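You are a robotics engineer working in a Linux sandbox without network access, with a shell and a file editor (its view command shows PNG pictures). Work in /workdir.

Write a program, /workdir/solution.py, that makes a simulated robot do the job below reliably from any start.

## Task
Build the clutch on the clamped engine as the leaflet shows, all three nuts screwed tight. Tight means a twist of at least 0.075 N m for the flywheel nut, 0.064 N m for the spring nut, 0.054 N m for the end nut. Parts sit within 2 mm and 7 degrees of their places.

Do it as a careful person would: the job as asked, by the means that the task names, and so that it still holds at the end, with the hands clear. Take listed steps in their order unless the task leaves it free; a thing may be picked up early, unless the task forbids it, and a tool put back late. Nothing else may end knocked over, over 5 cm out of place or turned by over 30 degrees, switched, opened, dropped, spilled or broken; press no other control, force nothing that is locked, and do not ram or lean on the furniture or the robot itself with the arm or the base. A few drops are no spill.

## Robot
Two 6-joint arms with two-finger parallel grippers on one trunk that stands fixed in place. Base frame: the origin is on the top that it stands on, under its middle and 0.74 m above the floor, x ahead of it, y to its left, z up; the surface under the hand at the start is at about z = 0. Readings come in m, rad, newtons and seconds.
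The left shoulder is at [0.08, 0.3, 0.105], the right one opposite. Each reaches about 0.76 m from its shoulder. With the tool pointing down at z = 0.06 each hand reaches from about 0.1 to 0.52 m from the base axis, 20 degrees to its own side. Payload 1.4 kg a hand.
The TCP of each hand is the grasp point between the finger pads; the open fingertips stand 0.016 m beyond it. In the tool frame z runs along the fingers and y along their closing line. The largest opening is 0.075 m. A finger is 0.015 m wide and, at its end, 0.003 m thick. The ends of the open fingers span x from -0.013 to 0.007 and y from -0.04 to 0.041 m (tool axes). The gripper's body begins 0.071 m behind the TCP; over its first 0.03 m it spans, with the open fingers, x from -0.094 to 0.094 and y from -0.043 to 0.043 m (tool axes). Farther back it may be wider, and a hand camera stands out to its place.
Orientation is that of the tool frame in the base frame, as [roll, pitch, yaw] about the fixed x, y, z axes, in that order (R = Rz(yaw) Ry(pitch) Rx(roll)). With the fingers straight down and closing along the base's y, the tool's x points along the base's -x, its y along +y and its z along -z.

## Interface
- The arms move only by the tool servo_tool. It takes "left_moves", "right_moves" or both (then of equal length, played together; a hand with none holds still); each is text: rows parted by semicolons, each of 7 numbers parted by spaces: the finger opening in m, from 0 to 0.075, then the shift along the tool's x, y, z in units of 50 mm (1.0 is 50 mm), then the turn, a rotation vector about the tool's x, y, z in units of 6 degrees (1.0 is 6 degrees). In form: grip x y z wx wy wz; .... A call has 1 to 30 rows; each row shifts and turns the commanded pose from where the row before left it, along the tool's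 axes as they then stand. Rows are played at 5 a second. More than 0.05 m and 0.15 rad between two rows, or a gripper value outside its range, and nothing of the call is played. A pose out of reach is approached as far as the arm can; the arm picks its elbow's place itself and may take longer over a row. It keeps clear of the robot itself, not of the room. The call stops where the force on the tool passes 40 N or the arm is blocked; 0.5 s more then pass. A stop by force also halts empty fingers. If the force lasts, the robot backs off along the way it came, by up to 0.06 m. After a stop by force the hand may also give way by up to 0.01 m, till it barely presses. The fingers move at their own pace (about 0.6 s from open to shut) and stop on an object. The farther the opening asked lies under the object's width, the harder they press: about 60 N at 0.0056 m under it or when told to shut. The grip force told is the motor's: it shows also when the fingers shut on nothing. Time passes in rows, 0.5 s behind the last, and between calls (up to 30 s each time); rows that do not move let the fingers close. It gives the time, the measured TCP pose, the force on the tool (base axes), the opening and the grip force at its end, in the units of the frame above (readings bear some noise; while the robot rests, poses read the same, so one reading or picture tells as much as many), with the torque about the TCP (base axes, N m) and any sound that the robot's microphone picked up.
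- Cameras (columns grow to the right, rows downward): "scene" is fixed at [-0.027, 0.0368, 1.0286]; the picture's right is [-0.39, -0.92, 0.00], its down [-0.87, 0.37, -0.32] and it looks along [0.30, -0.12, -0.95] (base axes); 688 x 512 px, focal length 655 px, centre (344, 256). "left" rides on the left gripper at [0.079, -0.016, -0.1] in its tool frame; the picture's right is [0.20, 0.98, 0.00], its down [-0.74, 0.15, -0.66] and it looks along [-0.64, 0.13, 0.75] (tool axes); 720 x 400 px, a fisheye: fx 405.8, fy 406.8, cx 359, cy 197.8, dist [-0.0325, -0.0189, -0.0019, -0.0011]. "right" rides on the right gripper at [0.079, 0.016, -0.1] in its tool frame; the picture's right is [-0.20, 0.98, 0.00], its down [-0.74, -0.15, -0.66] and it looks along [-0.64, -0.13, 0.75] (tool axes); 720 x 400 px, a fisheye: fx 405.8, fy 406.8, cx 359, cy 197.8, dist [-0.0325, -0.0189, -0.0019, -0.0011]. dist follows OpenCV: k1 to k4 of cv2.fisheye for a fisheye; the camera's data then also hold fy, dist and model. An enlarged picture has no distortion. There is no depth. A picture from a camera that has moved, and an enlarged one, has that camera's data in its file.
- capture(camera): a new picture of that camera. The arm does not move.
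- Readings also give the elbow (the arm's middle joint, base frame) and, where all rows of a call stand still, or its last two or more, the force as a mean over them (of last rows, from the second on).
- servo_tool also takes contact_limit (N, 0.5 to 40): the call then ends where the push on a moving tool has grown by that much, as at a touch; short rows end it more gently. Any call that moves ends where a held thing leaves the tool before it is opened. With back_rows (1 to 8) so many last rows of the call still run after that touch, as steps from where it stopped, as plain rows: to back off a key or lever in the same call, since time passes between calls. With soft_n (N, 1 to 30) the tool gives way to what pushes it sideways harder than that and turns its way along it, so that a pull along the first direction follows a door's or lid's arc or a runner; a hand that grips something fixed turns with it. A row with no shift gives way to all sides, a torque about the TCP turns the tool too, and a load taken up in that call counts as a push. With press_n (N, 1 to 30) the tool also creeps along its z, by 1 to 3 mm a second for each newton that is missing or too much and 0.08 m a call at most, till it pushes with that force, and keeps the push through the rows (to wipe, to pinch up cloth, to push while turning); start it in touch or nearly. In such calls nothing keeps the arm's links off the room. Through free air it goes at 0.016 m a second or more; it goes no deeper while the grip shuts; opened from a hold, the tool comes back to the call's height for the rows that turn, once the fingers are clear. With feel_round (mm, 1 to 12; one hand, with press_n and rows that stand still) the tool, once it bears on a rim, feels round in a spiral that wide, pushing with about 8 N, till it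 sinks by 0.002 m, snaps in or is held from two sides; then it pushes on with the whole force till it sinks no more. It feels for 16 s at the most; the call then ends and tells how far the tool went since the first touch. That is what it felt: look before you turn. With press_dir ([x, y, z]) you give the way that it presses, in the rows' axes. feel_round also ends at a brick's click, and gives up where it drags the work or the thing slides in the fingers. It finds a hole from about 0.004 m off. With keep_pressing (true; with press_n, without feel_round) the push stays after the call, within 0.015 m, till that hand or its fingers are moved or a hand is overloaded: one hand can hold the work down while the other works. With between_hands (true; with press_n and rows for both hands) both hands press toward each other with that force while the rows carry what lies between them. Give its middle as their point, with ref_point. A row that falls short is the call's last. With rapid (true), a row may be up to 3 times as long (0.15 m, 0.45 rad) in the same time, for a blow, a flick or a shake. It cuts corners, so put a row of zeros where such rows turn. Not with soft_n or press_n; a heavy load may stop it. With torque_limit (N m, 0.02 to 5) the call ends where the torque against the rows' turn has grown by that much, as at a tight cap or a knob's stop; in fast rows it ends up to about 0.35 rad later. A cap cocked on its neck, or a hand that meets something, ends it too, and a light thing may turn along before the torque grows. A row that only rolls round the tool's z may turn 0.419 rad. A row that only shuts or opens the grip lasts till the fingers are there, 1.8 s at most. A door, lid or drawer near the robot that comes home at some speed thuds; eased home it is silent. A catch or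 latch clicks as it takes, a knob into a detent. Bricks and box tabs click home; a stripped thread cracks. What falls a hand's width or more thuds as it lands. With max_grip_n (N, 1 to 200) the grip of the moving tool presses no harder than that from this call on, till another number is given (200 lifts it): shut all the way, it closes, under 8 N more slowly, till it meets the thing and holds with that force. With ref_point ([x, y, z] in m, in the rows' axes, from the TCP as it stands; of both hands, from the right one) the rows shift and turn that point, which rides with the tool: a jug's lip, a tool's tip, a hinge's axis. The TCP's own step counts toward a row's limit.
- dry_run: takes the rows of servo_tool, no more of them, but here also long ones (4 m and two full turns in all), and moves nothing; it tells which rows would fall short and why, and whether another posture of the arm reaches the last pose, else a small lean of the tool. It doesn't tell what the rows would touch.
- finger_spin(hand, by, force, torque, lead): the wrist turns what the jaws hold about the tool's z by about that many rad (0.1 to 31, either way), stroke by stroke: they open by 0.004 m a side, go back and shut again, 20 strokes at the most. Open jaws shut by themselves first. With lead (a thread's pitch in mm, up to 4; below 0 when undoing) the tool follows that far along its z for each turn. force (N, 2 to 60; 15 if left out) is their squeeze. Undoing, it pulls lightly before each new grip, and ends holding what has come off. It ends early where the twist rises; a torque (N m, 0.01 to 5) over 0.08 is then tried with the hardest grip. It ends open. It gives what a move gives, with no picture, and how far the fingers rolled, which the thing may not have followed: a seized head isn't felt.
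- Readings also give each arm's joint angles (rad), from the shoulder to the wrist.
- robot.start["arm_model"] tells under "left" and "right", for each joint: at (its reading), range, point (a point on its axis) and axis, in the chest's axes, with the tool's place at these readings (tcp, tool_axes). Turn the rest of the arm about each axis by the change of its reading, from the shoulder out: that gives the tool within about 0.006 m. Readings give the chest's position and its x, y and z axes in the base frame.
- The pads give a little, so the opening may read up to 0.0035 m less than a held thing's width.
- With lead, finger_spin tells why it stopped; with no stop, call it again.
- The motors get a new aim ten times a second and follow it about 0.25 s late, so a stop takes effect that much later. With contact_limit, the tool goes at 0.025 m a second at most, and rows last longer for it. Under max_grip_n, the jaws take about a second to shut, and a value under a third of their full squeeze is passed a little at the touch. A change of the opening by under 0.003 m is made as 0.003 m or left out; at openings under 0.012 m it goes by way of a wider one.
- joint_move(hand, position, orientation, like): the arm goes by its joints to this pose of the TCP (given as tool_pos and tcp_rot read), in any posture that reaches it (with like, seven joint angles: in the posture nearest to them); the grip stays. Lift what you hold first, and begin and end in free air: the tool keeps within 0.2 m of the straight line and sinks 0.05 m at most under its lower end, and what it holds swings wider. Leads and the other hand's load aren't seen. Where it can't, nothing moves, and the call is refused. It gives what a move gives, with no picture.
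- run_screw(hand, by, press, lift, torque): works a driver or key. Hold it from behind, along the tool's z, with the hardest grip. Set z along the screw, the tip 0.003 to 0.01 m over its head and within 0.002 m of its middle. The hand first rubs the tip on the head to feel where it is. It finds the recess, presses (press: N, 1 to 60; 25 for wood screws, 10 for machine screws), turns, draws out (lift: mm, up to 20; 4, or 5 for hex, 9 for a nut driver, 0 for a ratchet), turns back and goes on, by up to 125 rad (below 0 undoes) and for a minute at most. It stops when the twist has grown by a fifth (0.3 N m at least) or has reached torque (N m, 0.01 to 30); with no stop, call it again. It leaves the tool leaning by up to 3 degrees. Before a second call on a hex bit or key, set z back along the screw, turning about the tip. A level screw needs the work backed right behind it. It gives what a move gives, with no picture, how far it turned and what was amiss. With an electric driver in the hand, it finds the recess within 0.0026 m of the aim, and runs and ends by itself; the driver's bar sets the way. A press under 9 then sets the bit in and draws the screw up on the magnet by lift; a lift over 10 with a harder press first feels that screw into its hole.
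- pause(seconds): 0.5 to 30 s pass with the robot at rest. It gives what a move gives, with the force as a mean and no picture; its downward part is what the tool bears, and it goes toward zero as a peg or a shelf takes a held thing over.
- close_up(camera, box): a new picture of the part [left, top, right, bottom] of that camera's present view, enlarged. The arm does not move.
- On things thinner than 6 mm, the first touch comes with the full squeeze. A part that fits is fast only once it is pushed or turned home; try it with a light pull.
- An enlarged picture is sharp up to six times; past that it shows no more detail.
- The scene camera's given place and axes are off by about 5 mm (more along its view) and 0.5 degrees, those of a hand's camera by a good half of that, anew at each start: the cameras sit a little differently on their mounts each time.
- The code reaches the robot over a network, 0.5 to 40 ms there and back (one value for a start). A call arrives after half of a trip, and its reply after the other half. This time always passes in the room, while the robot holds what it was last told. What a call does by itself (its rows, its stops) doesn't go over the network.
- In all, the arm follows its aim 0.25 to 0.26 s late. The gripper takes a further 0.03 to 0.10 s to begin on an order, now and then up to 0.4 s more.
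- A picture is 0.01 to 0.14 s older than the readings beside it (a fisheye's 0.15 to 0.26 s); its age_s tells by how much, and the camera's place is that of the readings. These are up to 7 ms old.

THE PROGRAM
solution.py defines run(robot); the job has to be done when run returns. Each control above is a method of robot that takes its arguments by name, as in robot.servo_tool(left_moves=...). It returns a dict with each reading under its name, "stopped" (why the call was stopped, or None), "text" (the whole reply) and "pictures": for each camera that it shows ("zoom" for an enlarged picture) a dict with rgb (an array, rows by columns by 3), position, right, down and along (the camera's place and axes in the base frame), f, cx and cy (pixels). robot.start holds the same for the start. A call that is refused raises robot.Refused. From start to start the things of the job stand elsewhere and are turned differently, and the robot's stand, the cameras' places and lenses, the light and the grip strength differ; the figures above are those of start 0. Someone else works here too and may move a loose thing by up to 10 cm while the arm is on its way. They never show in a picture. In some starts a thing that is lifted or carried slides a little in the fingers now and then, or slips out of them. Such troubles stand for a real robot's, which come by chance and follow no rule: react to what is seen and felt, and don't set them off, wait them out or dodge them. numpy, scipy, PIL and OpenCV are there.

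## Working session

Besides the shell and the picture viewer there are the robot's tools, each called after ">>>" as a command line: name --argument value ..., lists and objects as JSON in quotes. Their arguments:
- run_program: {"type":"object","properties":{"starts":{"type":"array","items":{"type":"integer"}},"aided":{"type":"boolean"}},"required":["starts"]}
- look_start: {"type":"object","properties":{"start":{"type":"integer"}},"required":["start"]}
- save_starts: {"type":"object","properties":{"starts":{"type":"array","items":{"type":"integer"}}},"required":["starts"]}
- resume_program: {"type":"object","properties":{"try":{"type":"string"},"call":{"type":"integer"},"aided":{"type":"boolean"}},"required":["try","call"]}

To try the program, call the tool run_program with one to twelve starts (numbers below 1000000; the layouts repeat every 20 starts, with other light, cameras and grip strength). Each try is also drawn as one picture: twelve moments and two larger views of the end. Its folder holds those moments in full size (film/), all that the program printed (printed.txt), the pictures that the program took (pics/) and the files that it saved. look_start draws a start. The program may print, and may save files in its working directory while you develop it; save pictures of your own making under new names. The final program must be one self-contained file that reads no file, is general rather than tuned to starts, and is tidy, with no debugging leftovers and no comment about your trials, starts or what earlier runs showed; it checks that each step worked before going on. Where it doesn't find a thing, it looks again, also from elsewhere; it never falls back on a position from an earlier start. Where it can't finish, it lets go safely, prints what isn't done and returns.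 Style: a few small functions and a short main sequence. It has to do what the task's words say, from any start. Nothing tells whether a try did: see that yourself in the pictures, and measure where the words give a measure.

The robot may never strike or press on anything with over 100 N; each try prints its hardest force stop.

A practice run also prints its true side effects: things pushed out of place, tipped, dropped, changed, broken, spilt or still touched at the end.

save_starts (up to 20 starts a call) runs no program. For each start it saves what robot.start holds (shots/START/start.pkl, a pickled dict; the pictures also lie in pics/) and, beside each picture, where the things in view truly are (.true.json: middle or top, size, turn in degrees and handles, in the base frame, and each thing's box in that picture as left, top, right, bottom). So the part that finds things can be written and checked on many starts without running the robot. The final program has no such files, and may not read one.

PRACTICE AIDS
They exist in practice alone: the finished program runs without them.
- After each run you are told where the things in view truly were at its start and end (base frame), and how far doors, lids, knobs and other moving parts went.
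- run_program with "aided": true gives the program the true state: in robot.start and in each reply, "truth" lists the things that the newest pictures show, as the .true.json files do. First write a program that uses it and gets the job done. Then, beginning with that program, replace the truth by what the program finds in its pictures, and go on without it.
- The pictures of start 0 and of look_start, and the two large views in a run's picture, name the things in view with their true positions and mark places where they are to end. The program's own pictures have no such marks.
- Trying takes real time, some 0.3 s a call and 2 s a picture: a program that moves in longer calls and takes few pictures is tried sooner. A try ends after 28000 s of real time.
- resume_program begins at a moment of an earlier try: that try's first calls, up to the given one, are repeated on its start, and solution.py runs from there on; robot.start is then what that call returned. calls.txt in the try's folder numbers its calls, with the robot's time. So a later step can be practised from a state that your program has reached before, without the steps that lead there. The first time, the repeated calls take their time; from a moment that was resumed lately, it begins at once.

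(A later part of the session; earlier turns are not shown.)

```bash
cd /workdir; sed -n 520,1040p solution.py
```

```text
        s.box_solid([*post.min(0), 8], [*post.max(0), 58])
    s.drum(14.5, 19, 14.5, 55.8, rims=(False, True))
    s.round_solid(14, 0, 17, 41, frame=CYLINDER)
    s.round_solid(23.8, 40.8, 23.8, 72, frame=CYLINDER)
    s.rim(23.8, 72, CYLINDER)
    s.rim(23.8, 40.8, CYLINDER)
    s.box_solid([8, -16, 59], [28, 16, 74])
    s.spacing = 1.0
    s.drum(12, 55.8, 10.4, NOSE, rims=(False, True))
    s.rim(8.35, NOSE)
    if covered < TIP - 4:
        s.drum(2.5, max(covered + 1, 94), 2.5, TIP - 1.5, rims=(False, False))
    s.rim(1.66, TIP)
    return s


def finger_shape(opening):
    """The outlines of the wide open fingers, as their camera sees them."""
    s = Shape()
    outlines = [(0.6, (6.5, 2.7, 13), (6.6, 6.92, -11)), (1.2, (6.6, 8.18, -15), (6.9, 20.4, -45)),
                (0.6, (3, 0.28, 16), (-5, 0.47, 16)), (1.2, (-9.6, -0.15, 10), (-32.9, 1.0, -16)),
                (0.15, (5.15, 1.0, 16.15), (5.15, 2.4, 16.15))]
    for s.spacing, *ends in outlines:
        for side in (-1, 1):
            s.line(*[(x, side * (y + opening / MM / 2), z) for x, y, z in ends])
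    return s


class Fingers:
    """The body of the gripper at some opening, as a cover that hides edges."""

    def __init__(self, opening):
        self.half = opening / MM / 2 + 0.4

    def hides(self, points, eye):
        along = (points[:, None] + (eye - points)[:, None] * np.linspace(0.003, 0.9, 110)[:, None] ** 1.5) / MM
        x, y, z = along[..., 0], np.abs(along[..., 1]) - self.half, along[..., 2]
        thickness, back = np.interp(z, *FINGER_THICKNESS), np.interp(z, *FINGER_BACK)
        finger = (z < 17) & (y > -0.4) & (y < thickness + 1) & (x > back - 1)
        return ((x < 8.5) & (finger | (z < -56) & (y < 25))).any(1)


def hexagon(radius):
    return radius * np.c_[np.cos(np.arange(6) * np.pi / 3), np.sin(np.arange(6) * np.pi / 3)]


def add_hex(s, radius, z0, z1):
    corners = hexagon(radius)
    for z in (z0, z1):
        s.polygon(corners, z, trim=0.4)
    for x, y in corners:
        s.line([x, y, z0 + 0.3], [x, y, z1 - 0.3])
    s.round_solid(0.87 * radius, z0, 0.87 * radius, z1)


def ring_shape(radius, height, bore, foot_radius=None, hole=None):
    s = Shape(0.5)
    s.drum(foot_radius or radius, 0, radius, height, bore)
    s.rim(bore, height)
    s.spacing = 0.2
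    for side in (-1, 1) if hole else ():
        s.rim(hole, height, pose(EX * side * PIN_CIRCLE * MM))
    return s


def collet_shape():
    s = Shape(0.4)
    s.drum(6.97, 0, 6.97, 2)
    s.drum(5.48, 2, 4.88, 8.16, 3.63, rims=(False, True))
    s.rim(3.63, 8.16)
    return s


def flywheel_shape():
    s = ring_shape(17.4, 8, 3.8)
    s.spacing = 0.2
    for side in (-1, 1):
        s.drum(1.1, 8.5, 1.1, 15.5, frame=pose(EX * side * PIN_CIRCLE * MM), rims=(False, False))
    return s


def pins_shape(plated):
    """The flywheel's two pins, bare or standing out of the plate's holes."""
    s = Shape()
    for frame in (pose(EX * side * PIN_CIRCLE * MM) for side in (-1, 1)):
        s.spacing = 0.15
        s.drum(1.1, 11.2 if plated else 8.5, 1.1, 15.3, frame=frame, rims=(False, False))
        s.rim(0.6, 16, frame)
        s.spacing = 0.3
        if plated:
            s.rim(1.84, 10.8, frame)
    return s


def flywheel_nut_shape():
    s = Shape(0.5)
    add_hex(s, 6.93, 0, 6.5)
    s.drum(5.97, 6.5, 5.97, 17.0, rims=(False, True))
    s.rim(2.8, 17.5)
    s.rim(2.8, 0)
    s.roughness = 0.12
    return s


def spring_shape():
    s = Shape(0.5)
    s.hoop(7.67, 1.1, 1.13)
    s.hoop(7.67, 9.3, 1.13)
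    s.wall(8.75, 2, 8.75, 8.45)
    s.round_solid(8.55, 1, 8.55, 9.45, 6.98)
    s.tint, s.roughness = np.array([[0.4, 0.4], [-0.4, 0], [0, -0.4]]), 0.16
    return s


def bell_shape():
    s = Shape(0.8)
    s.drum(15.92, 0, 15.92, 8.9)
    s.round_solid(15.92, 8.9, 12.5, 12)
    s.drum(12.5, 12, 12.5, 26.4)
    s.drum(12.5, 26.4, 11.15, 27.9, rims=(False, True))
    s.spacing = 0.4
    add_hex(s, 6.77, 27.9, 41.8)
    s.rim(2.7, 41.8)
    return s


def pinion_shape(teeth, radius, root, flank):
    s = Shape(0.3)
    s.polygon(hexagon(7.18), 7.1, trim=0.4)
    s.round_solid(root, 0, root, 7.1, 6.2)
    s.spacing = 0.7
    for tooth in np.arange(teeth) + 1 / 3:
        for side in (-1, 1):
            a, b = (tooth + side * np.array([flank, 0.13])) * 2 * np.pi / teeth
            s.line([root * np.cos(a), root * np.sin(a), 7.1], [radius * np.cos(b), radius * np.sin(b), 7.1])
    return s


def tray_shape():
    s = Shape(3.0)
    for z in (0, 9):
        s.polygon(rectangle(-78, 78, -55, 55), z, trim=6)
    s.box_solid([-78, -55, 0], [78, 55, 9])
    return s


class Part:
    """A clutch part. Its frame lies in the middle of its foot, with x through a pin, a hole or a hex corner.

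    `body` lists the radii and tops of drums that hold it; `colour` is as View.colours gives it. It is gripped
    on the diameter `girth`, with the fingertips `tips` over its foot. On the shaft its foot meets other
    parts' edges at the heights `meets` and ends up at `seat`. It looks the same after a turn by `period`.
    """

    def __init__(self, name, shape, body, colour, girth, tips, seat, meets=(), period=0, outline=None):
        self.name, self.shape, self.outline, self.body = name, shape, outline or shape, body
        self.colour, self.period = np.array(colour), period * DEG
        self.radius, self.height = body[0][0] * MM, body[-1][1] * MM
        self.girth, self.tips, self.seat, *self.meets = np.array([girth, tips, seat, *meets]) * MM

    def middle(self, T):
        return apply(T, EZ * self.height / 2)

    def resting(self, R):
        """The pose with orientation R in which the part touches the plane z = 0, with its middle over the origin."""
        low = min(z * R[2, 2] - radius * np.hypot(*R[2, :2]) for radius, top in self.body for z in (0, top)) * MM
        return pose([*(-R[:2, 2] * self.height / 2), -low], R)

    def obstacles(self, T):
        return [column(T, radius, 0, top) for radius, top in self.body]

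    def balls(self, T):
        """Rows of x, y, z and radius that cover the part's rims."""
        rims = [(self.body[0][0], 1.5), *((radius, top - 1.5) for radius, top in self.body)]
        angles = np.arange(12) * np.pi / 6
        points = [[(radius - 1.5) * np.cos(a), (radius - 1.5) * np.sin(a), z] for radius, z in rims for a in angles]
        return np.c_[apply(T, np.array(points) * MM), np.full(len(points), 1.5 * MM)]


COLLET = Part('brass collet', collet_shape(), [(7, 2), (5.5, 8.2)], (0.1, -0.4, 0),
              girth=14, tips=-1, seat=83.8)
FLYWHEEL = Part('blue flywheel', flywheel_shape(), [(17.5, 8), (11.6, 16)], (-0.82, 0.33, 0.1),
                girth=35, tips=2, seat=85.9, period=180)
FLYWHEEL_NUT = Part('flywheel nut', flywheel_nut_shape(), [(7, 6.5), (6, 17.5)], (0.01, -0.02, -0.25),
                    girth=12, tips=10, seat=94, period=60)
PLATE = Part('pressure plate', ring_shape(13.57, 2.6, 7.28, hole=1.84), [(13.6, 2.8)], (0, 0, 0.5),
             girth=27, tips=-1, seat=94, meets=(112, 102), period=180)
SHOE = Part('yellow clutch shoe', ring_shape(13.6, 4.6, 7.28, hole=1.77), [(13.7, 4.8)], (0.14, -1.05, 0.3),
            girth=27, tips=0, seat=97, meets=(112, 102), period=180)
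SPRING = Part('clutch spring', spring_shape(), [(9, 11)], (0.7, -0.08, -0.2),
              girth=18, tips=2, seat=102, meets=(112,))
SPRING_NUT = Part('spring nut', ring_shape(9.49, 7.8, 3.32, 9.64), [(9.8, 8)], (0.23, -0.93, 0),
                  girth=19.5, tips=1, seat=113)
BELL = Part('two-speed clutch bell', bell_shape(), [(16, 12), (12.6, 28), (6.8, 42)], (-0.04, -0.04, -0.45),
            girth=32, tips=2, seat=95.6, period=60)
LARGE_PINION = Part('large pinion', pinion_shape(24, 12.67, 10.6, 0.44), [(12.7, 7)], (0, 0, -0.45),
                    girth=25, tips=1.5, seat=123.6, meets=(138,), period=60, outline=ring_shape(12.3, 7.1, 6.6))
SMALL_PINION = Part('small pinion', pinion_shape(18, 10.38, 8.46, 0.38), [(10.4, 7)], (0, 0, 0.45),
                    girth=21, tips=1.5, seat=130.6, meets=(138,), period=60, outline=ring_shape(10, 7.1, 6.6))
END_NUT = Part('end nut', ring_shape(6.98, 9.7, 3.27, 7.22), [(7.4, 10)], (-1, 0.06, 0.1),
               girth=14.5, tips=2, seat=138.8)
PARTS = [COLLET, FLYWHEEL, FLYWHEEL_NUT, PLATE, SHOE, SPRING, SPRING_NUT, BELL, LARGE_PINION, SMALL_PINION, END_NUT]
KEYS = {PLATE: FLYWHEEL, SHOE: FLYWHEEL, LARGE_PINION: BELL, SMALL_PINION: BELL}
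TIGHT = {FLYWHEEL_NUT: 0.075, SPRING_NUT: 0.064, END_NUT: 0.054}
PITCH, THREAD = 0.8 * MM, 4.8 * MM
FRICTION = 0.29  # the twist at which the pads slip, for each newton of grip and metre of girth


# ---------------------------------------------------------------- moving and looking

class Trouble(Exception):
    """A step did not work."""


class Arm:
    """An arm whose poses are given in the room: it learns how its readings differ from the truth."""

    # joint offsets, joint give per N m, shift and turn of the foot, shift and turn of the tool
    USUAL = np.r_[np.zeros(6), 7e-4, 5e-4, 8e-3, 8e-3, 0, 0, 2 * MM, -0.35 * DEG, -0.6 * DEG, np.zeros(7)]
    SPREAD = np.r_[np.array([0.7, 0.7, 1, 3, 1.5, 2.5]) * DEG, 7e-4, 1e-3, 3e-3, 6e-3, 30 * MM, 30 * MM, 4 * MM,
                   0.35 * DEG, 0.35 * DEG, 4 * DEG, [1.5 * MM] * 3, [0.3 * DEG] * 3]

    def __init__(self, robot, side):
        self.robot, self.side = robot, side
        self.chain = Chain(robot.start['arm_model'][side], np.array(robot.start['chest position']))
        self.errors, self.covariance = self.USUAL.copy(), np.diag(self.SPREAD ** 2)
        self.stand, self.correction = np.eye(4), np.eye(4)
        self.take(robot.start)
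        self.lens = View(robot.start['pictures'][side])
        self.mount = inverse(self.reading) @ self.lens.pose
        self.command, self.opening = self.reading, 0.075
        self.part, self.held = None, np.eye(4)
        self.chance = np.random.default_rng(0)

    def take(self, reply):
        angles = Rotation.from_euler('xyz', reply[self.side + '_tcp_rot'])
        self.reading = pose(reply[self.side + '_tool_pos'], angles.as_matrix())
        joints = np.array(reply[self.side + '_joint angles'])[JOINTS]
        solved = self.chain.solve(self.reading, joints)
        self.q = joints if solved is None else solved
        self.width = reply[self.side + '_grip_width']
        self.force = np.array(reply.get(self.side + '_mean force', reply[self.side + '_wrist_force']))
        self.reply = reply
        return reply

    def _parts(self, q, errors):
        give = np.r_[0, errors[6:10], 0] * self.chain.loads(q)
        return self.stand @ twist(errors[10:16]), errors[:6] + give, twist(errors[16:])

    def modelled(self, q, errors=None):
        foot, bend, tool = self._parts(q, self.errors if errors is None else errors)
        return foot @ self.chain.forward(q + bend) @ tool

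    @property
    def base(self):
        """The robot's base frame in the room."""
        foot = self._parts(self.q, self.errors)[0]
        return pose(self.modelled(self.chain.rest)[:3, 3] - apply(foot, self.chain.tool[:3, 3])) @ foot

    @property
    def pose(self):
        return self.correction @ self.modelled(self.q)

    def posture(self, T, seed=None):
        """The joint readings at which the hand truly has pose T, or None."""
        foot, _, tool = self._parts(self.q, self.errors)
        q = self.chain.solve(inverse(self.correction @ foot) @ T @ inverse(tool), seed)
        return None if q is None else q - self._parts(q, self.errors)[1]

    def _slopes(self):
        back = inverse(self.modelled(self.q))
        steps = np.diag(self.SPREAD * 1e-3)
        return np.array([untwist(back @ self.modelled(self.q, self.errors + s)) / s.sum() for s in steps]).T

    def learn(self, seen):
        """Update the error model with a hand pose that was measured against the engine."""
        J, noise = self._slopes(), np.diag(np.r_[[0.8 * MM] * 3, [0.25 * DEG] * 3] ** 2)
        gain = self.covariance @ J.T @ np.linalg.inv(J @ self.covariance @ J.T + noise)
        self.errors = self.errors + gain @ untwist(inverse(self.modelled(self.q)) @ seen)
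        self.covariance = self.covariance - gain @ J @ self.covariance

    def doubt(self):
        """Standard errors of the hand's pose, in its own axes."""
        J = self._slopes()
        return np.sqrt(np.diag(J @ self.covariance @ J.T) + np.r_[[1.2 * MM] * 3, [0.35 * DEG] * 3] ** 2)

    def rows(self, commands, opening):
        """The argument that takes the commanded pose through these poses."""
        units = np.r_[[0.05] * 3, [6 * DEG] * 3]
        steps = [untwist(inverse(A) @ B) / units for A, B in zip([self.command, *commands], commands)]
        return {self.side + '_moves': '; '.join(' '.join(f'{x:.6f}' for x in (opening, *step)) for step in steps)}

    def may_go(self, path, opening):
        """Whether the robot, which keeps off its own shoulder, would go on from the first of these postures."""
        if np.linalg.norm(self.chain.forward(path)[:, :2, 3] - self.chain.points[0, :2], axis=1).min() > 0.25:
            return True
        picks = path[np.unique(np.linspace(0, len(path) - 1, 19).astype(int))]
        commands = self.chain.forward(np.r_[np.linspace(self.q, path[0], 12), picks[1:]])
        try:
            last_short = re.search(r'(\d+) \(row', self.robot.dry_run(**self.rows(commands, opening))['text'])
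        except self.robot.Refused:
            return False
        return not last_short or int(last_short[1]) <= 12

    def may_reach(self, above, T, opening):
        """Whether the robot would take the hand from `above` to T, and a little nearer to the shoulder too."""
        inward = 6 * MM * unit((apply(self.base, self.chain.points[0]) - T[:3, 3]) * [1, 1, 0])
        path = [self.posture(pose(inward) @ H) for H in (above, above, T)]
        return all(q is not None for q in path) and self.may_go(np.array(path), opening)

    def play(self, commands, **options):
        """Send commanded poses as rows; returns why the arm stopped, or None."""
        for first in range(0, len(commands), 30):
            reply = self.take(self.robot.servo_tool(**self.rows(commands[first:first + 30], self.opening), **options))
            self.command = commands[:first + 30][-1]
            if self.part and self.width < 3 * MM:
                lost, self.part, self.command = self.part, None, self.reading
                raise Trouble(f'the {lost.name} is no longer in the fingers')
            if reply['stopped'] or 'out of reach' in reply['text']:
                self.command = self.reading
                return reply['stopped'] or 'out of reach'
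        return None

    def nudge(self, T):
        """Move the hand a little, to pose T, with a fading wiggle that frees the joints of their friction."""
        goal = self.posture(T, self.q)
        if self.chain.slack(goal) < -0.02:
            raise Trouble('a pose is out of reach')
        if np.abs(goal - self.q).max() > 0.04:
            self.shift(self.chain.forward(goal), step=4 * MM)
        wiggle = np.array([1, 1, -1, 1.5, 1.5, 1.5]) * 0.005
        self.play([self.chain.forward(goal + wiggle * (-0.7) ** k) for k in range(4)] + [self.chain.forward(goal)])
        self.command = self.reading

    def shift(self, command, step=15 * MM, swing=0.1, rest=0, **options):
        """Move the commanded pose along a straight line."""
        change = untwist(inverse(self.command) @ command)
        n = int(max(np.linalg.norm(change[:3]) / step, np.linalg.norm(change[3:]) / swing)) + 1
        return self.play([self.command @ twist(change * (i + 1) / n) for i in range(n)] + [command] * rest, **options)

    def glide(self, T, **options):
        """Move the hand along a straight line to pose T in the room."""
        q = self.posture(T, self.q)
        if self.chain.slack(q) < -0.02:
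            raise Trouble('a pose is out of reach')
        return self.shift(self.chain.forward(q), **options)

    def settle(self, T, tolerance=0.6 * MM, tries=4):
        """Nudge the hand until it rests at pose T."""
        for _ in range(tries):
            self.nudge(T)
            error = self.pose[:3, 3] - T[:3, 3]
            if np.linalg.norm(error * [1, 1, 0.6]) < tolerance:
                break

    def grip(self, opening, **options):
        self.opening = float(np.clip(opening, 0, 0.075))
        self.play([self.command] * 3, **options)

    def gaps(self, postures, obstacles, opening=None):
        """The arm's clearance from the obstacles and from itself in each posture; as it is, or empty at an opening."""
        postures = np.atleast_2d(postures)
        foot, bend, _ = self._parts(postures[len(postures) // 2], self.errors)
        hand = hand_balls(max(self.opening, self.width) if opening is None else opening)
        if self.part and opening is None:
            hand = np.r_[hand, self.part.balls(self.held)]
        centres, radii = self.chain.balls(postures + bend, hand)
        places = self.chain.joints(postures + bend)[0]
        own = places[:, 1, None] + (places[:, 2] - places[:, 1])[:, None] * np.linspace(0, 0.8, 8)[:, None]
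        own = np.concatenate([own, places[:, :1], places[:, :1] - 0.03 * EZ], 1)
        apart = np.linalg.norm(centres[:, 5:, None] - own[:, None], axis=-1).min(2) - radii[5:] - 0.042
        return np.minimum(clearance(obstacles, apply(self.correction @ foot, centres), radii), apart.min(1))

    def route(self, goal, obstacles, margin):
        """Postures that lead clear of everything from here to the goal, or None."""
        start = self.q
        low, high = self.chain.limits.T + [[0.04, 0.04, 0.35, 0.04, 0.04, 0.04], [-0.04] * 6]
        ends = self.chain.forward(np.array([start, goal]))[:, :3, 3]
        end_gaps = self.gaps([start, goal], obstacles) - 1 * MM

        def clear(*stops):
            path = np.concatenate([np.linspace(a, b, int(np.abs(b - a).sum() / 0.04) + 2)
                                   for a, b in zip(stops, stops[1:])])
            away = np.linalg.norm(self.chain.forward(path)[:, None, :3, 3] - ends, axis=-1)
            need = np.minimum(margin, (end_gaps + 0.15 * np.maximum(away - 0.03, 0)).min(1))
            free = all(np.all(self.gaps(path[k::4], obstacles) >= need[k::4]) for k in (0, 2, 1, 3) if k < len(path))
            return free and self.may_go(path, self.opening)

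        def raised(q, height):
            top = self.chain.solve(pose(EZ * min(height, 0.03)) @ self.chain.forward(q), q)
            top = q if self.chain.slack(top) < 0.02 else top
            return [top, np.clip(top + np.array([0, -1, -3, 1.5, 0, 0]) * max(height - 0.03, 0), low, high)]

        def shortened(stops):
            for i in range(len(stops)):
                for j in range(len(stops) - 1, i + 1, -1):
                    if clear(stops[i], stops[j]):
                        del stops[i + 1:j]
                        break
            return stops

        if clear(start, goal):
            return [start, goal]
        trees = [[[q]] for q in (start, goal)]
        chance = self.chance
        for trial in range(600):
            mine, other = trees[trial % 2], trees[1 - trial % 2]
            if trial < 8:
                branch = mine[0] + raised(mine[0][0], (0.03, 0.07, 0.12, 0.17)[trial // 2])
            else:
                above = start + chance.random() * (goal - start) + [0, -0.2, -0.4, 0, 0, 0]
                aim = np.clip(chance.normal(above, 0.5), low, high)
                near = min(mine, key=lambda way: np.abs(way[-1] - aim).sum())
                branch = near + [near[-1] + (aim - near[-1]) * chance.choice([0.15, 0.4, 1])]
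            if not clear(*branch[0 if trial < 8 else -2:]):
                continue
            mine.append(branch)
            for way in sorted(other, key=lambda way: np.abs(way[-1] - branch[-1]).sum())[:3]:
                if clear(branch[-1], way[-1]):
                    return shortened((branch + way[::-1])[::-1 if trial % 2 else 1])
        return None

    def travel(self, T, obstacles, margin=15 * MM):
        """Take the hand to pose T round the obstacles."""
        for _ in range(3):
            goal = self.posture(T)
            stops = self.route(goal, obstacles, margin) if self.chain.slack(goal) >= 0 else None
            if stops is None:
                raise Trouble('there is no free way to a pose')
            stops[0] = self.chain.solve(self.command, self.q)
            path = [q for a, b in zip(stops, stops[1:]) if np.abs(b - a).max() > 1e-4
                    for q in np.linspace(a, b, int(np.abs(b - a) @ [1.5, 1.3, 1.3, 1, 1, 0.9] / 0.125) + 2)[1:]]
            if self.play(list(self.chain.forward(np.array(path + [goal])))) is None:
                self.command = self.command @ twist(0.3 * untwist(inverse(self.command) @ self.reading))
                return
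        raise Trouble('the arm was stopped on its way')

    def picture(self, box=None):
        """A picture by the hand's camera, or an enlarged part of it."""
        if box is None:
            view = View(self.robot.capture(camera=self.side)['pictures'][self.side])
        else:
            view = View(self.robot.close_up(camera=self.side, box=[int(x) for x in box])['pictures']['zoom'])
        view.pose = self.pose @ self.mount
        view.covers = [(Fingers(self.width), self.pose)]
        return view

    def look(self, points, margin):
        """An enlarged picture of the points and a margin round them."""
        self.lens.pose = self.pose @ self.mount
        points = np.atleast_2d(points)
        pixels = self.lens.project(points)
        half = np.ptp(pixels, axis=0).max() / 2 + margin * self.lens.scale(points.mean(0))
        half = np.clip(half, 60, self.lens.size[1] / 2)
        middle = np.clip((pixels.min(0) + pixels.max(0)) / 2, half, self.lens.size - half)
        return self.picture(np.r_[middle - half, middle + half])

    def find_mount(self):
        """Measure where the camera sits on the hand by the outlines of the open fingers."""
        fingers = [[0, 0.045, 0.02], [0, -0.045, 0.02], [0, 0.05, -0.04], [0, -0.05, -0.04]]
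        view = self.look(apply(self.pose, fingers), 0.01)
        view.pose, view.covers = self.mount, []
        doubt = np.r_[2.5 * MM, 2.5 * MM, 4 * MM, [0.25 * DEG] * 3]
        U, _ = fit_pose(view, finger_shape(self.width), np.eye(4), doubt, 7 * MM, pivot=self.mount)
        U, quality = fit_pose(view, finger_shape(self.width), U, doubt, pivot=inverse(U) @ self.mount)
        if quality > 0.7:
            self.mount = inverse(U) @ self.mount
        return quality > 0.7


# ---------------------------------------------------------------- the bench, with the engine's shaft for z axis

ROOM = np.eye(4)
ENGINE_BODY = [column(ROOM, 15, 0, 56), column(ROOM, 12, 0, 84), block(ROOM, [-16, -30, 0], [1, 30, 58]),
               column(CYLINDER, 15.5, 0, 41), column(CYLINDER, 24, 41, 72), block(ROOM, [8, -7, 55], [29, 7, 74]),
               block(ROOM, [18, -17, 62], [25, 17, 70])]
ENGINE = ENGINE_BODY + [column(ROOM, 3, 0, TIP), block(ROOM, [-40, -58, 0], [62, 58, 6])]
ENGINE_EXTENT = np.array([[0, 0, TIP], [62, 60, 0], [-40, -60, 0], [62, -60, 0], [-40, 60, 0]]) * MM
TILES = [(x, 0, x + 250, 250) for x in (0, 235, 470)]


def slab(height):
    return block(ROOM, [-2000, -2000, -500], [2000, 2000, height])


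def lattice(xs, ys, z=0.0):
    return np.stack([*np.meshgrid(xs, ys, indexing='ij'), np.full((len(xs), len(ys)), z)], -1)


CELL = 2 * MM
GROUND = lattice(np.arange(-0.3, 0.32, CELL), np.arange(-0.42, 0.42, CELL))
TRAY, LEAFLET, ENGINE_PLATE = np.array([[78, 55], [60, 213], [51, 58]]) * MM
MAT_COLOUR = np.array([-0.17, -0.13])


def within(T, half, points):
    """Whether the points lie over the rectangle with these half sizes about pose T."""
    return np.all(np.abs(apply(inverse(T), points)[..., :2]) < half, -1)


def footprint(ground, half):
    """The pose and score of the rectangle with these half sizes that best marks off a thing from the mat."""
    steps = np.arange(-125, 126) * CELL
    best = 0.0, ROOM
    for yaw in np.arange(-45, 46, 1.5) * DEG:
        beyond = (np.abs(lattice(steps, steps) @ turn(EZ * yaw))[..., :2] - half).max(-1)
        kernel = np.float32(-np.sign(beyond) * (np.abs(beyond) < 10 * MM))
        score = cv2.filter2D(ground, -1, kernel / np.abs(kernel).sum(), borderType=cv2.BORDER_CONSTANT)
        if score.max() > best[0]:
            best = score.max(), upright(GROUND.reshape(-1, 3)[score.argmax()], yaw)
    return best[::-1]


class Bench:
    """What is known of the bench: its bounds, the trays, and where the parts lie or sit."""

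    def __init__(self, arm):
        self.arm = arm
        self.leaflet, self.sides, self.bare, self.cast = None, None, None, np.zeros(3)
        self.trays, self.loose, self.built, self.misses = [], {}, {}, {part: [] for part in PARTS}
        self.views, self.lookouts, self.unseen = [], [], None
```

```bash
cd /workdir; sed -n 1040,1520p solution.py
```

```text
        self.views, self.lookouts, self.unseen = [], [], None
        self.last_pose, self.failed_poses = ROOM, []

    def fixtures(self):
        """The engine, the leaflet, the wall, the things left of the mat, the robot's trunk and its other arm."""
        base = self.arm.base
        wall, left = self.sides or (apply(base, [0.3, -0.41, 0])[1], 0.5)
        foot, half = (pose(EX * 0.13), 900) if self.leaflet is None else (self.leaflet @ pose(-EX * LEAFLET[0]), 220)
        return ENGINE + [block(foot @ pose(R=turn(EY * 0.45)), [-3, -half, -100], [500, half, 500]),
                         block(pose(EY * wall), [-900, -500, -100], [900, 0, 900]),
                         block(pose(EY * left), [-900, 0, -100], [900, 500, 60]), column(base, 61, 0, 105),
                         column(base, 41, 0, 900), block(base, [-50, 245, 0], [500, 400, 450])]

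    def obstacles(self, but=None):
        """Everything except one part. Tops that parts rest on count a little low, since fingertips may touch them."""
        things = [*self.fixtures(), slab(-2), *(block(T, [-78, -55, 0], [78, 55, 7]) for T in self.trays)]
        own = self.loose.get(but, ROOM)[:3, 3]
        things += [column(pose(peg), 6, -17, 7) for peg in self.pegs() if np.linalg.norm(peg - own) > 10 * MM]
        places = {**self.loose, **self.built}
        return things + [thing for part, T in places.items() if part is not but for thing in part.obstacles(T)]

    def covers(self, but=None):
        """What may hide a part from the camera."""
        places = {**self.loose, **self.built, self.arm.part: self.arm.pose @ self.arm.held}
        return [(engine_shape(), ROOM), *((part.outline, T) for part, T in places.items() if part not in (but, None))]

    def pegs(self):
        places = lattice([-0.05, 0, 0.05], [-0.0265, 0.0265], 0.017).reshape(-1, 3)
        return np.reshape([apply(T, places) for T in self.trays], (-1, 3))

    def support(self, points):
        """The height of the mat, the tray or the engine's plate under the points."""
        tops = [9 * MM * within(T, TRAY, points) for T in self.trays]
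        return np.max([8 * MM * within(pose(EX * 11 * MM), ENGINE_PLATE, points), *tops], 0)

    def in_work_area(self, points):
        base = self.arm.base
        x, y, _ = np.moveaxis(apply(inverse(base), points), -1, 0)
        shoulder = block(base, [0, -400, 0], [105, -200, 100])
        free = clearance([*self.fixtures(), shoulder], points[..., None, :] + 10 * MM * EZ, 0)
        return (x > 0.03) & (np.abs(np.hypot(x - 0.06, y + 0.3) - 0.38) < 0.31) & (free > 0)

    def in_sight(self, eye, points, margin=0.0):
        """Which points an eye sees past the fixtures."""
        rays = points[:, None] + unit(eye - points)[:, None] * np.arange(0.008, 0.14, 0.008)[:, None]
        return clearance(self.fixtures(), rays, 0) > margin

    def chart(self):
        """Find the trays, the leaflet and the sides of the mat from where the pictures show bare mat."""
        seen = [(view.shows(view.project(GROUND)), view.read(view.colours, GROUND)[..., :2]) for view in self.views]
        hues = np.concatenate([hue[shown] for shown, hue in seen])
        mat = np.median(hues[(hues.max(1) < -0.04) & (hues.min(1) > -0.35)], 0)
        bare = np.any([shown & (np.linalg.norm(hue - mat, axis=-1) < 0.08) for shown, hue in seen], 0)
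        ground = np.float32(np.any([shown for shown, _ in seen], 0) - 2.0 * bare)
        ground[within(pose(EX * 11 * MM), ENGINE_PLATE + 4 * MM, GROUND)] = 0
        self.bare, self.cast, self.trays = bare, np.r_[mat - MAT_COLOUR, 0], []
        across = GROUND[0, bare[np.abs(GROUND[:, 0, 0] - 0.025) < 0.075].mean(0) > 0.15, 1]
        self.sides = across.min() + 5 * MM, across.max()
        leaflet, score = footprint(ground * (GROUND[..., 0] > 0.1), LEAFLET)
        self.leaflet = leaflet if score > 0.25 else None
        for _ in range(2):
            tray, score = footprint(ground, TRAY)
            if score > 0.4:
                ground[within(tray, TRAY + 4 * MM, GROUND)] = 0
                self.trays.append(self.measure_tray(tray))

    def measure_tray(self, guess):
        shape, doubt = tray_shape(), np.r_[5 * MM, 5 * MM, 2 * MM, 0.01, 0.01, 0.03]
        views = sorted(self.views, key=lambda view: -visible_edges(view, shape, guess)[2] * view.scale(guess[:3, 3]))
        fits = [fit_pose(view, shape, guess, doubt, 14 * MM) for view in views[:3]]
        good = [T for T, quality in fits if quality > 0.6] or [guess]
        x, y, yaw = np.median([[*T[:2, 3], heading(T)] for T in good], 0)
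        return upright([x, y, 0], yaw)

    def see_hand(self, slack=1.0):
        """The hand's pose as a picture of the engine tells it (None if it doesn't), and that picture."""
        arm, covers = self.arm, [(part.shape, T) for part, T in self.built.items()]
        covers += [(arm.part.outline, arm.pose @ arm.held)] if arm.part else []
        shape = engine_shape(max([NOSE] + [(T[2, 3] + part.height) / MM for part, T in self.built.items()]))
        view, doubt = arm.look(ENGINE_EXTENT, 0.01), arm.doubt() * slack
        reach = 2 * np.linalg.norm(doubt[:3]) + 0.2 * np.linalg.norm(doubt[3:])
        U, quality = fit_pose(view, shape, ROOM, doubt, reach, covers, arm.pose)
        U, quality = fit_pose(view, shape, U, doubt, 0, covers, arm.pose)
        view.pose, view.covers = inverse(U) @ view.pose, [(view.covers[0][0], inverse(U) @ arm.pose)]
        return (inverse(U) @ arm.pose if quality > 0.65 else None), view

    def fix(self, learn=False):
        """Correct the hand's pose by a picture of the engine; returns whether that worked."""
        arm = self.arm
        seen, _ = self.see_hand(1.5)
        if seen is not None:
            if learn:
                arm.learn(seen)
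            arm.correction = seen @ inverse(arm.modelled(arm.q))
        return seen is not None

    def spot_engine(self):
        """Look for the engine's magenta cylinder; if it is there, put the bench's frame on its shaft."""
        arm, view = self.arm, self.arm.picture()
        red, green, blue = np.moveaxis(view.tones(), -1, 0)
        magenta = cv2.morphologyEx(np.uint8(np.minimum(red, blue) > green + 0.25), cv2.MORPH_OPEN, np.ones((5, 5)))
        _, _, boxes, middles = cv2.connectedComponentsWithStats(magenta)
        for blob in np.argsort(-boxes[1:, 4])[:2] + 1:
            cylinder = view.at_height(middles[blob], 0.045) * [1, 1, 0]
            close = arm.look(cylinder + 0.05 * EZ, 0.13)
            guesses = [upright(cylinder, yaw) @ pose(-56 * MM * EX) for yaw in np.arange(0, 360, 10) * DEG]
            order = np.argsort([-score for score, _ in best_shifts(close, engine_shape(), guesses, 0.03)])
            doubt, pivot = np.r_[[0.01] * 3, [0.05] * 3], pose(0.04 * EZ)
            fits = [fit_pose(close, engine_shape(), guesses[i], doubt, 0.03, pivot=pivot) for i in order[:4]]
            U, quality = best_fit(fit_pose(close, engine_shape(), U, doubt, pivot=pivot) for U, _ in fits)
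            if quality > 0.65:
                seen, read = inverse(U) @ arm.pose, arm.pose
                arm.stand = turn_level(seen @ inverse(read), read[:3, 3]) @ arm.stand
                arm.learn(seen)
                return True
        return False

    def find_engine(self):
        arm = self.arm
        known = arm.find_mount()
        arm.glide(leaning_hand([arm.pose[0, 3] - 0.01, arm.pose[1, 3], 0.195], 0, 22 * DEG))
        for x, y, yaw in ((0.23, -0.27, 35), (0.3, -0.15, 30), (0.25, -0.3, 0), (0.27, -0.05, 60)):
            arm.travel(leaning_hand([x, y, 0.195], yaw * DEG, 15 * DEG), [slab(160)], 10 * MM)
            known = known or arm.find_mount()
            if known and self.spot_engine():
                return
        raise Trouble('the engine was not found')

    def outward(self, point):
        """The heading from the shoulder to a point."""
        out = point - apply(self.arm.base, self.arm.chain.points[0])
        return np.arctan2(out[1], out[0])

    def circle_engine(self):
        """Learn the arm's errors from views of the engine from three sides."""
        arm, out, learnt = self.arm, self.outward(np.zeros(3)), 0
        for yaw, lean, z in ((0, 0.25, 0.175), (1.2, 0.05, 0.15), (0, 0.45, 0.14), (-1.2, 0.05, 0.15)):
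            H = leaning_hand(turn(EZ * (out + yaw)) @ [-0.075, 0, z], out + yaw, lean)
            try:
                arm.travel(H, self.fixtures() + [slab(65)], 25 * MM)
            except Trouble:
                continue
            seen, view = self.see_hand()
            if seen is not None:
                arm.learn(seen)
                self.views.append(view)
                learnt += 1
        if learnt < 2:
            raise Trouble('the engine could not be measured')

    def list_lookouts(self):
        """Hand poses over the bench, each with how well it shows every patch of the work area."""
        arm, obstacles = self.arm, self.fixtures() + [slab(65)]
        grid = lattice(np.arange(0.07, 0.53, 0.025), np.arange(-0.5, 0.22, 0.025), 0.008)
        patches = apply(arm.base, grid).reshape(-1, 3)
        patches = patches[clearance(self.fixtures(), patches[:, None] + 0.005 * EZ, 0) > 0]
        for place in apply(arm.base, lattice(np.arange(0.17, 0.47, 0.07), np.arange(-0.36, 0.15, 0.08))).reshape(-1, 3):
            for yaw in self.outward(place) + np.arange(-120, 121, 30) * DEG:
                for z, lean in ((0.195, 15), (0.165, 6), (0.135, 0), (0.165, 15)):
                    H = leaning_hand([*place[:2], z], yaw, lean * DEG)
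                    q = arm.posture(H)
                    if arm.chain.slack(q) < 0.06 or arm.gaps(q, obstacles, 0.013)[0] < 0.025:
                        continue
                    arm.lens.pose = H @ arm.mount
                    sight, pixels = arm.lens.pose[:3, 3] - patches, arm.lens.project(patches)
                    over_fingers = pixels[:, 1] < np.where(abs(pixels[:, 0] - 360) > 100, 225, 140)
                    shown = arm.lens.shows(pixels, 25) & over_fingers
                    shown[shown] = self.in_sight(arm.lens.pose[:3, 3], patches[shown], 5 * MM)
                    self.lookouts.append((H, shown * np.clip(4 * unit(sight)[:, 2] - 2, 0, 1)))
                    break
        self.unseen = np.ones(len(patches))

    def look_round(self):
        """Take pictures from the lookout that shows most of what has been seen least."""
        arm, arm.correction = self.arm, np.eye(4)
        for H, shown in sorted(self.lookouts, key=lambda lookout: -lookout[1] @ self.unseen)[:12]:
            gain = shown.copy()
            shown *= 0.3
            try:
                arm.travel(H, self.obstacles() + [slab(65)], 20 * MM)
            except Trouble:
                continue
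            if arm.opening != 0.013:
                arm.grip(0.013)
            self.unseen *= 1 - 0.9 * gain
            views = [arm.picture(box) for box in TILES]
            self.views += views
            return views
        raise Trouble('there is no way to a lookout')


# ---------------------------------------------------------------- finding the parts

STANCES = ['standing', 'leaning', 'lying', 'inverted']
# standard errors of a guessed pose: shifts and turns in axes with z along the part's and x toward its upper side
DOUBTS = {'standing': np.r_[4 * MM, 4 * MM, 0.7 * MM, 0.015, 0.015, 0.1],
          'leaning': np.r_[4 * MM, 4 * MM, 3 * MM, 0.15, 0.15, 0.15],
          'lying': np.r_[0.7 * MM, 4 * MM, 4 * MM, 0.15, 0.015, 0.15],
          'inverted': np.r_[4 * MM, 4 * MM, 3 * MM, 0.15, 0.15, 0.15],
          'threaded': np.r_[0.7 * MM, 0.7 * MM, 2 * MM, 0.02, 0.02, 0.1]}


def stance(T):
    return STANCES[np.searchsorted([4, 50, 130], angle_between(T[:3, 2], EZ) / DEG)]


def likeness(colours, part):
    """How well colours, freed of the camera's cast, agree with the part's."""
    off = (colours - part.colour) / np.r_[[0.06 + 0.3 * np.linalg.norm(part.colour[:2])] * 2, 0.4]
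    return np.exp(-0.5 * (off ** 2).sum(-1))


def stances(part, kind):
    """Poses in which a part may rest on the origin: 'standing', 'leaning' on an edge, 'lying' or 'inverted'."""
    if kind == 'standing':
        return [ROOM]
    (r0, z0), (r1, z1) = (part.body * 2)[:2]
    slant = np.arctan2(r0 - r1, z1 - z0) * (part.height / 2 > z0 * MM)
    tilt, step = {'leaning': (17 * DEG, 45), 'lying': (np.pi / 2 + slant, 15), 'inverted': (np.pi, 360)}[kind]
    return [part.resting(turn(EZ * yaw * DEG) @ turn(EY * tilt)) for yaw in range(0, 360, step)]


def by_score(view, part, shape, guesses, reach, covers, grain=None):
    """The guesses, each moved to where the picture suits the shape best, in the order of their scores."""
    found = sorted(zip(best_shifts(view, shape, guesses, reach, covers, grain), guesses), key=lambda f: -f[0][0])
    return [pose(view.at_height(view.project(part.middle(T)) + shift, part.middle(T)[2]) - part.middle(T)) @ T
            for (_, shift), T in found]


def match(view, part, guesses, search, covers, doubt, most=3):
    """The best fit of a part in a picture and its quality; the guesses may be `search` off and spun round."""
    def fit(T):
        pivot = upright(EZ * part.height / 2, np.arctan2(T[2, 1], T[2, 0]))
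        return fit_pose(view, part.shape, T, doubt, 0, covers, pivot)

    yaws, fits = np.arange(-9, 9) * part.period / 18 if part.period and doubt[5] > 0.05 else [0], []
    for T in by_score(view, part, part.outline, guesses, search, covers)[:most]:
        turns = [T @ upright(0, yaw) for yaw in yaws]
        reach = 2 * MM if part.outline is part.shape else 5 * MM
        fits += [fit(U) for U in by_score(view, part, part.shape, turns, reach, covers, 0.4 * MM)[:2]]
    return fit(best_fit(fits)[0])


def patches(bench, part, view):
    """A picture, a quarter the size, of how much a patch of the part's colour and size stands out."""
    like = np.float32(likeness(view.colours - bench.cast, part))
    size = part.radius * view.scale(view.at_height(view.centre, 0.01)) / 4
    return cv2.GaussianBlur(like, (0, 0), 0.55 * size) - cv2.GaussianBlur(like, (0, 0), 1.5 * size)


def sightings(bench, part, views):
    """The points of support where the views agree on a patch like the part, each after a weight."""
    points = GROUND[::2, ::2] + EZ * bench.support(GROUND[::2, ::2])[..., None]
    total, count = np.zeros((2, *points.shape[:2]))
    for view in views:
        if view.ground is None:
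            view.ground = (unit(view.pose[:3, 3] - points)[..., 2] > 0.45) & bench.in_work_area(points)
            view.ground[view.ground] = view.sees(points[view.ground] + 6 * MM * EZ)
            view.ground[view.ground] = bench.in_sight(view.pose[:3, 3], points[view.ground] + 6 * MM * EZ)
        middles = points[view.ground] + EZ * min(part.height / 2, part.radius)
        total[view.ground] += view.read(patches(bench, part, view), middles)
        count += view.ground
    score = total / (count + 0.5)
    peaks = (score == cv2.dilate(score, np.ones((7, 7)))) & (score > 0.02)
    found = sorted(zip(score[peaks], points[peaks]), key=lambda peak: -peak[0])[:14]
    return [(weight, point) for weight, point in found
            if all(np.linalg.norm((point - peg)[:2]) > 11 * MM for peg in bench.pegs())]


def colour_of(bench, view, part, T):
    """The likeness of the colours inside a part's outline."""
    points = [[*corner, z * part.height]
              for r in (0.4, 0.65, 0.85) for corner in hexagon(r * part.radius) for z in (0.3, 0.8)]
    return np.percentile(likeness(view.read(view.colours, apply(T, points)) - bench.cast, part), 75)


def gap_below(bench, part, T):
    """How far a part at pose T would float over the mat, the tray or the engine's plate."""
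    middle = part.middle(T)
    top = bench.support(middle + np.c_[hexagon(part.radius - 2 * MM), np.zeros(6)]).max()
    return middle[2] - top - part.middle(part.resting(T[:3, :3]))[2]


def lowered(view, part, T, drop):
    """The pose that lies lower than T by so much on the same line of sight."""
    sight = part.middle(T) - view.pose[:3, 3]
    return pose(-sight * drop / sight[2]) @ T


def search(bench, part, views, kind):
    """The quality and pose of the best fit that the views give for a part in this kind of stance."""
    others = [(other, T) for other, T in bench.loose.items() if other is not part]
    taken = [(other.middle(T), other.radius + 4 * MM) for other, T in others]
    taken += [(a, 12 * MM) for a, b in combinations(bench.misses[part], 2) if np.linalg.norm(a - b) < 12 * MM]
    rests, covers = stances(part, kind), bench.covers(part)
    reach, rough = max(part.radius, 7 * MM), []
    for weight, point in sightings(bench, part, views) + [(0, peg) for peg in bench.pegs() if kind == 'standing']:
        if all(np.linalg.norm((point - place)[:2]) > radius for place, radius in taken):
            guesses, middle = [pose(point) @ T for T in rests], part.middle(pose(point) @ rests[0])
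            near = [view for view in views
                    if view.shows(view.project(middle), 20) and view.sees(middle[None], covers)[0]]
            for view in sorted(near, key=lambda view: -unit(view.pose[:3, 3] - middle)[2])[:3]:
                T = by_score(view, part, part.outline, guesses[::2], reach, (), 1.2 * MM)[0]
                score = best_shifts(view, part.outline, [T], 0, covers, 1.2 * MM)[0][0]
                colour = colour_of(bench, view, part, T)
                rough.append((score * (0.1 + weight + colour) ** 0.3 + (weight or 0.4 * colour), view, guesses))
    best = 0.0, None
    for score, view, guesses in sorted(rough, key=lambda r: -r[0])[:14]:
        T, quality = match(view, part, guesses, reach, covers, DOUBTS[kind])
        if kind != 'leaning' and (gap := gap_below(bench, part, T)) < -5 * MM:
            on_top = match(view, part, [lowered(view, part, T, gap)], 2 * MM, covers, DOUBTS[kind])
            T, quality = best_fit([(T, quality - 0.1), on_top])
        share = visible_edges(view, part.outline, T, covers, 100)[2]
        quality *= min(1, share / 0.6, colour_of(bench, view, part, T) / 0.3)
        if quality > best[0] and all(np.linalg.norm((part.middle(T) - place)[:2]) > radius for place, radius in taken):
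            best = quality, T
        if best[0] > 0.8:
            break
    return best


def search_stances(bench, part, views, count, least):
    """Search the views for a part in its `count` likeliest stances; returns whether a fit is better than `least`."""
    kinds = ['lying', 'standing', 'leaning', 'inverted'] if part is FLYWHEEL_NUT else STANCES
    for rank, kind in enumerate(kinds[:count]):
        quality, T = search(bench, part, views, kind)
        if quality - 0.02 * rank > least:
            least, bench.loose[part] = quality, T
        if least > 0.77:
            break
    return part in bench.loose


def locate(bench, part):
    """Survey the bench afresh, and go on looking from elsewhere until the part is found."""
    if bench.bare is not None:
        bench.views = []
    bench.unseen[:] = 1
    while np.mean(bench.unseen > 0.5) > 0.03 and len(bench.views) < 30:
        bench.look_round()
    bench.loose = {}
    bench.chart()
    for other in sorted(PARTS, key=lambda part: -np.linalg.norm(part.colour[:2]) - part.radius * 10):
        if other not in bench.built:
            search_stances(bench, other, bench.views, 4 if other is part else 2, 0.68)
    for least in np.linspace(0.68, 0.58, 6):
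        if part in bench.loose or search_stances(bench, part, bench.look_round() + bench.look_round(), 4, least):
            return
    bench.misses[part].clear()
    raise Trouble(f'the {part.name} was not found')


def inspect(bench, part, reach):
    """Measure a loose part again from close by; it is forgotten if the picture should show it and does not."""
    T, covers = bench.loose.pop(part), bench.covers(part)
    view, middle = bench.arm.look(apply(T, [[0, 0, 0], EZ * part.height]), part.radius + reach + 2 * MM), part.middle(T)
    yaws = (0, -15, 15, 180, 165, 195) if T[2, 2] < 0.5 and reach > 4 * MM else (0,)
    guesses = [upright(middle, yaw * DEG) @ pose(-middle) @ T for yaw in yaws]
    U, quality = match(view, part, guesses, reach, covers, np.maximum(DOUBTS[stance(T)], [1.5 * MM] * 3 + [0] * 3))
    if visible_edges(view, part.outline, T, covers)[2] < 0.25:
        U = T
    elif quality < (0.5 if colour_of(bench, view, part, U) > 0.15 else 0.72):
        bench.misses[part].append(middle)
        raise Trouble(f'the {part.name} is not where it was')
    elif stance(U) == 'lying' and 1.5 * MM < (gap := gap_below(bench, part, U)) < 7 * MM:
        U = lowered(view, part, U, gap - 1.5 * MM)
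    bench.loose[part] = U
    return U


# ---------------------------------------------------------------- planning grips

Grip = namedtuple('Grip', 'cost hand opening way')
OVER_TIP = (TIP + 7) * MM
LEANS = -35 * DEG, 47 * DEG


def hand_at(point, yaw, lean, deep=0.0):
    """A hand pose with the fingertips `deep` beyond a point."""
    return leaning_hand(point, yaw, lean) @ pose([-2 * MM * np.clip(lean / 0.3, -1, 1), 0, deep - FINGERTIP])


def lowest_fingertip(hand):
    return apply(hand, [[7 * MM, 0, FINGERTIP], [-6 * MM, 0, FINGERTIP]])[:, 2].min()


def rest_height(part):
    """Where a part's foot comes to rest when it is put on the shaft."""
    return part.seat + THREAD * (part in TIGHT)


def strain(arm, poses, obstacles, opening, slack, gap):
    """A cost for going through hand poses, infinite if one leaves less slack in the joints or less gap than given."""
    postures = [arm.posture(poses[0])]
    while len(postures) < len(poses) and arm.chain.slack(postures[-1]) >= slack:
        postures.append(arm.posture(poses[len(postures)], postures[-1]))
    least = min(arm.chain.slack(q) for q in postures)
    if least < slack:
        return np.inf
    room = arm.gaps(postures, obstacles, opening).min()
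    cramped = np.interp(room - gap, [0, 1.5 * MM, 4.5 * MM], [2.3, 0.3, 0], left=np.inf)
    return cramped + 0.2 * abs(postures[0][5]) + 4 * max(0.25 - least, 0)


def distrust(bench, H):
    """A cost for a hand pose that is like those with which a step went wrong."""
    changes = [untwist(inverse(failed) @ H) * [20, 20, 20, 1, 1, 1] for failed in bench.failed_poses]
    return sum(2 for change in changes if np.linalg.norm(change) < 0.4)


def best_seat(bench, part, hand, slack):
    """The cost and the part's yaw of the best way down the shaft for a hand pose in the part's frame."""
    yaws = np.arange(0, 2 * np.pi - 0.01, part.period if part in KEYS else 15 * DEG)
    facing_out = bench.outward(np.zeros(3)) - heading(hand @ pose(R=DOWN))
    yaws += heading(bench.built[KEYS[part]]) if part in KEYS else facing_out
    obstacles = bench.obstacles(part)
    return min((strain(bench.arm, [upright(EZ * z, yaw) @ hand for z in (OVER_TIP, rest_height(part) + 3 * MM)],
                       obstacles, part.girth + 12 * MM, slack, -2 * MM), yaw) for yaw in yaws)


def ways_to_grip(part, T):
    """Yield a cost, a hand pose in the part's frame and the width there, for a part at pose T."""
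    if T[2, 2] > 0.7:
        for lean in np.array([0, 10, 20, 30, 40, -15, -30]) * DEG:
            for yaw in np.arange(0, 360, 15) * DEG:
                for higher in (0, 2 * MM) if part.height > 6 * MM else (0,):
                    across_pins = 0.5 * np.cos(yaw) ** 2 * (KEYS.get(part) is FLYWHEEL)
                    hand = hand_at(EZ * (part.tips + higher), yaw, lean)
                    yield 2 * abs(lean) + 150 * higher + across_pins, hand, part.girth
    else:
        along = np.arctan2(T[1, 2], T[0, 2])
        for lean in np.array([0, 10, -10, 20, -20, 28, -28, -33, 36, 40, 44]) * DEG:
            for yaw in (along, along + np.pi):
                yield 3 + abs(lean), inverse(T) @ hand_at(part.middle(T), yaw + np.pi / 2, lean, 2 * MM), part.height
                for share in (0.56, 0.75, 0.35):
                    for aside in np.array([0, 12, -12, 22, -22, 30, -30]) * DEG:
                        hand = hand_at(apply(T, EZ * share * part.height), yaw, lean, (2.5 - 2 * abs(aside)) * MM)
                        cost = abs(lean) + 4 * abs(aside) + 6 * abs(share - 0.56)
                        yield cost, upright(0, aside) @ inverse(T) @ hand, 2 * part.radius


def approach(bench, part, T, hand, width, obstacles, gap):
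    """The best way to bring the open fingers round a part, as a grip; its cost is infinite if there is none."""
    arm, H, best = bench.arm, T @ hand, Grip(np.inf, hand, 0, EZ)
    on_peg = T[2, 3] > 13 * MM and T[2, 2] > 0.99
    stack = ENGINE_BODY + [thing for other, U in bench.built.items() for thing in other.obstacles(U)]
    ways = [EZ * max(0.035, 0.055 - T[2, 3]), EZ * 0.025] + [-0.04 * H[:3, 2]] * (not on_peg)
    for rank, way in enumerate([EZ * (OVER_TIP - T[2, 3])] if T[2, 3] > NOSE * MM else ways):
        sights = [np.linspace(part.middle(T), (pose(way * s) @ H @ arm.mount)[:3, 3], 20)[2:] for s in (1, 0.25)]
        hidden = (clearance(stack, np.array(sights), 0) < 4 * MM) @ [3, 2]
        for spare in np.array([16, 10, 6]) * MM:
            cost = strain(arm, [pose(way * s) @ H for s in (0, 0.3, 0.65, 1)], obstacles, width + spare, 0.06, gap)
            cost += hidden + 0.3 * rank + 60 * (16 * MM - spare)
            if cost < best.cost:
                best = Grip(cost, hand, width + spare, way)
            if best.cost < 0.6:
                return best
    return best


def best_grip(bench, part, T, after, gap=0.0):
    """The cheapest grip on a part at pose T, or None; `after` gives the cost of going on from a hand pose on it."""
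    arm, obstacles, best = bench.arm, bench.obstacles(part), Grip(np.inf, None, 0, EZ)
    for cost, hand, width in sorted(ways_to_grip(part, T), key=lambda way: way[0]):
        cost += distrust(bench, T @ hand)
        if cost >= best.cost or arm.chain.slack(arm.posture(T @ hand)) <= 0.06:
            continue
        cost += after(hand)
        if cost < best.cost:
            grip = approach(bench, part, T, hand, width, obstacles, gap)
            if cost + grip.cost < best.cost and arm.may_reach(pose(grip.way) @ T @ hand, T @ hand, grip.opening):
                best = grip._replace(cost=cost + grip.cost)
    return best if best.cost < np.inf else None


def direct_grip(bench, part, T):
    """A grip with which a part can go straight on the shaft, or None."""
    known = {}

    def after(hand):
        key = tuple(np.round(hand[2] if part not in KEYS else hand.ravel(), 4))
```

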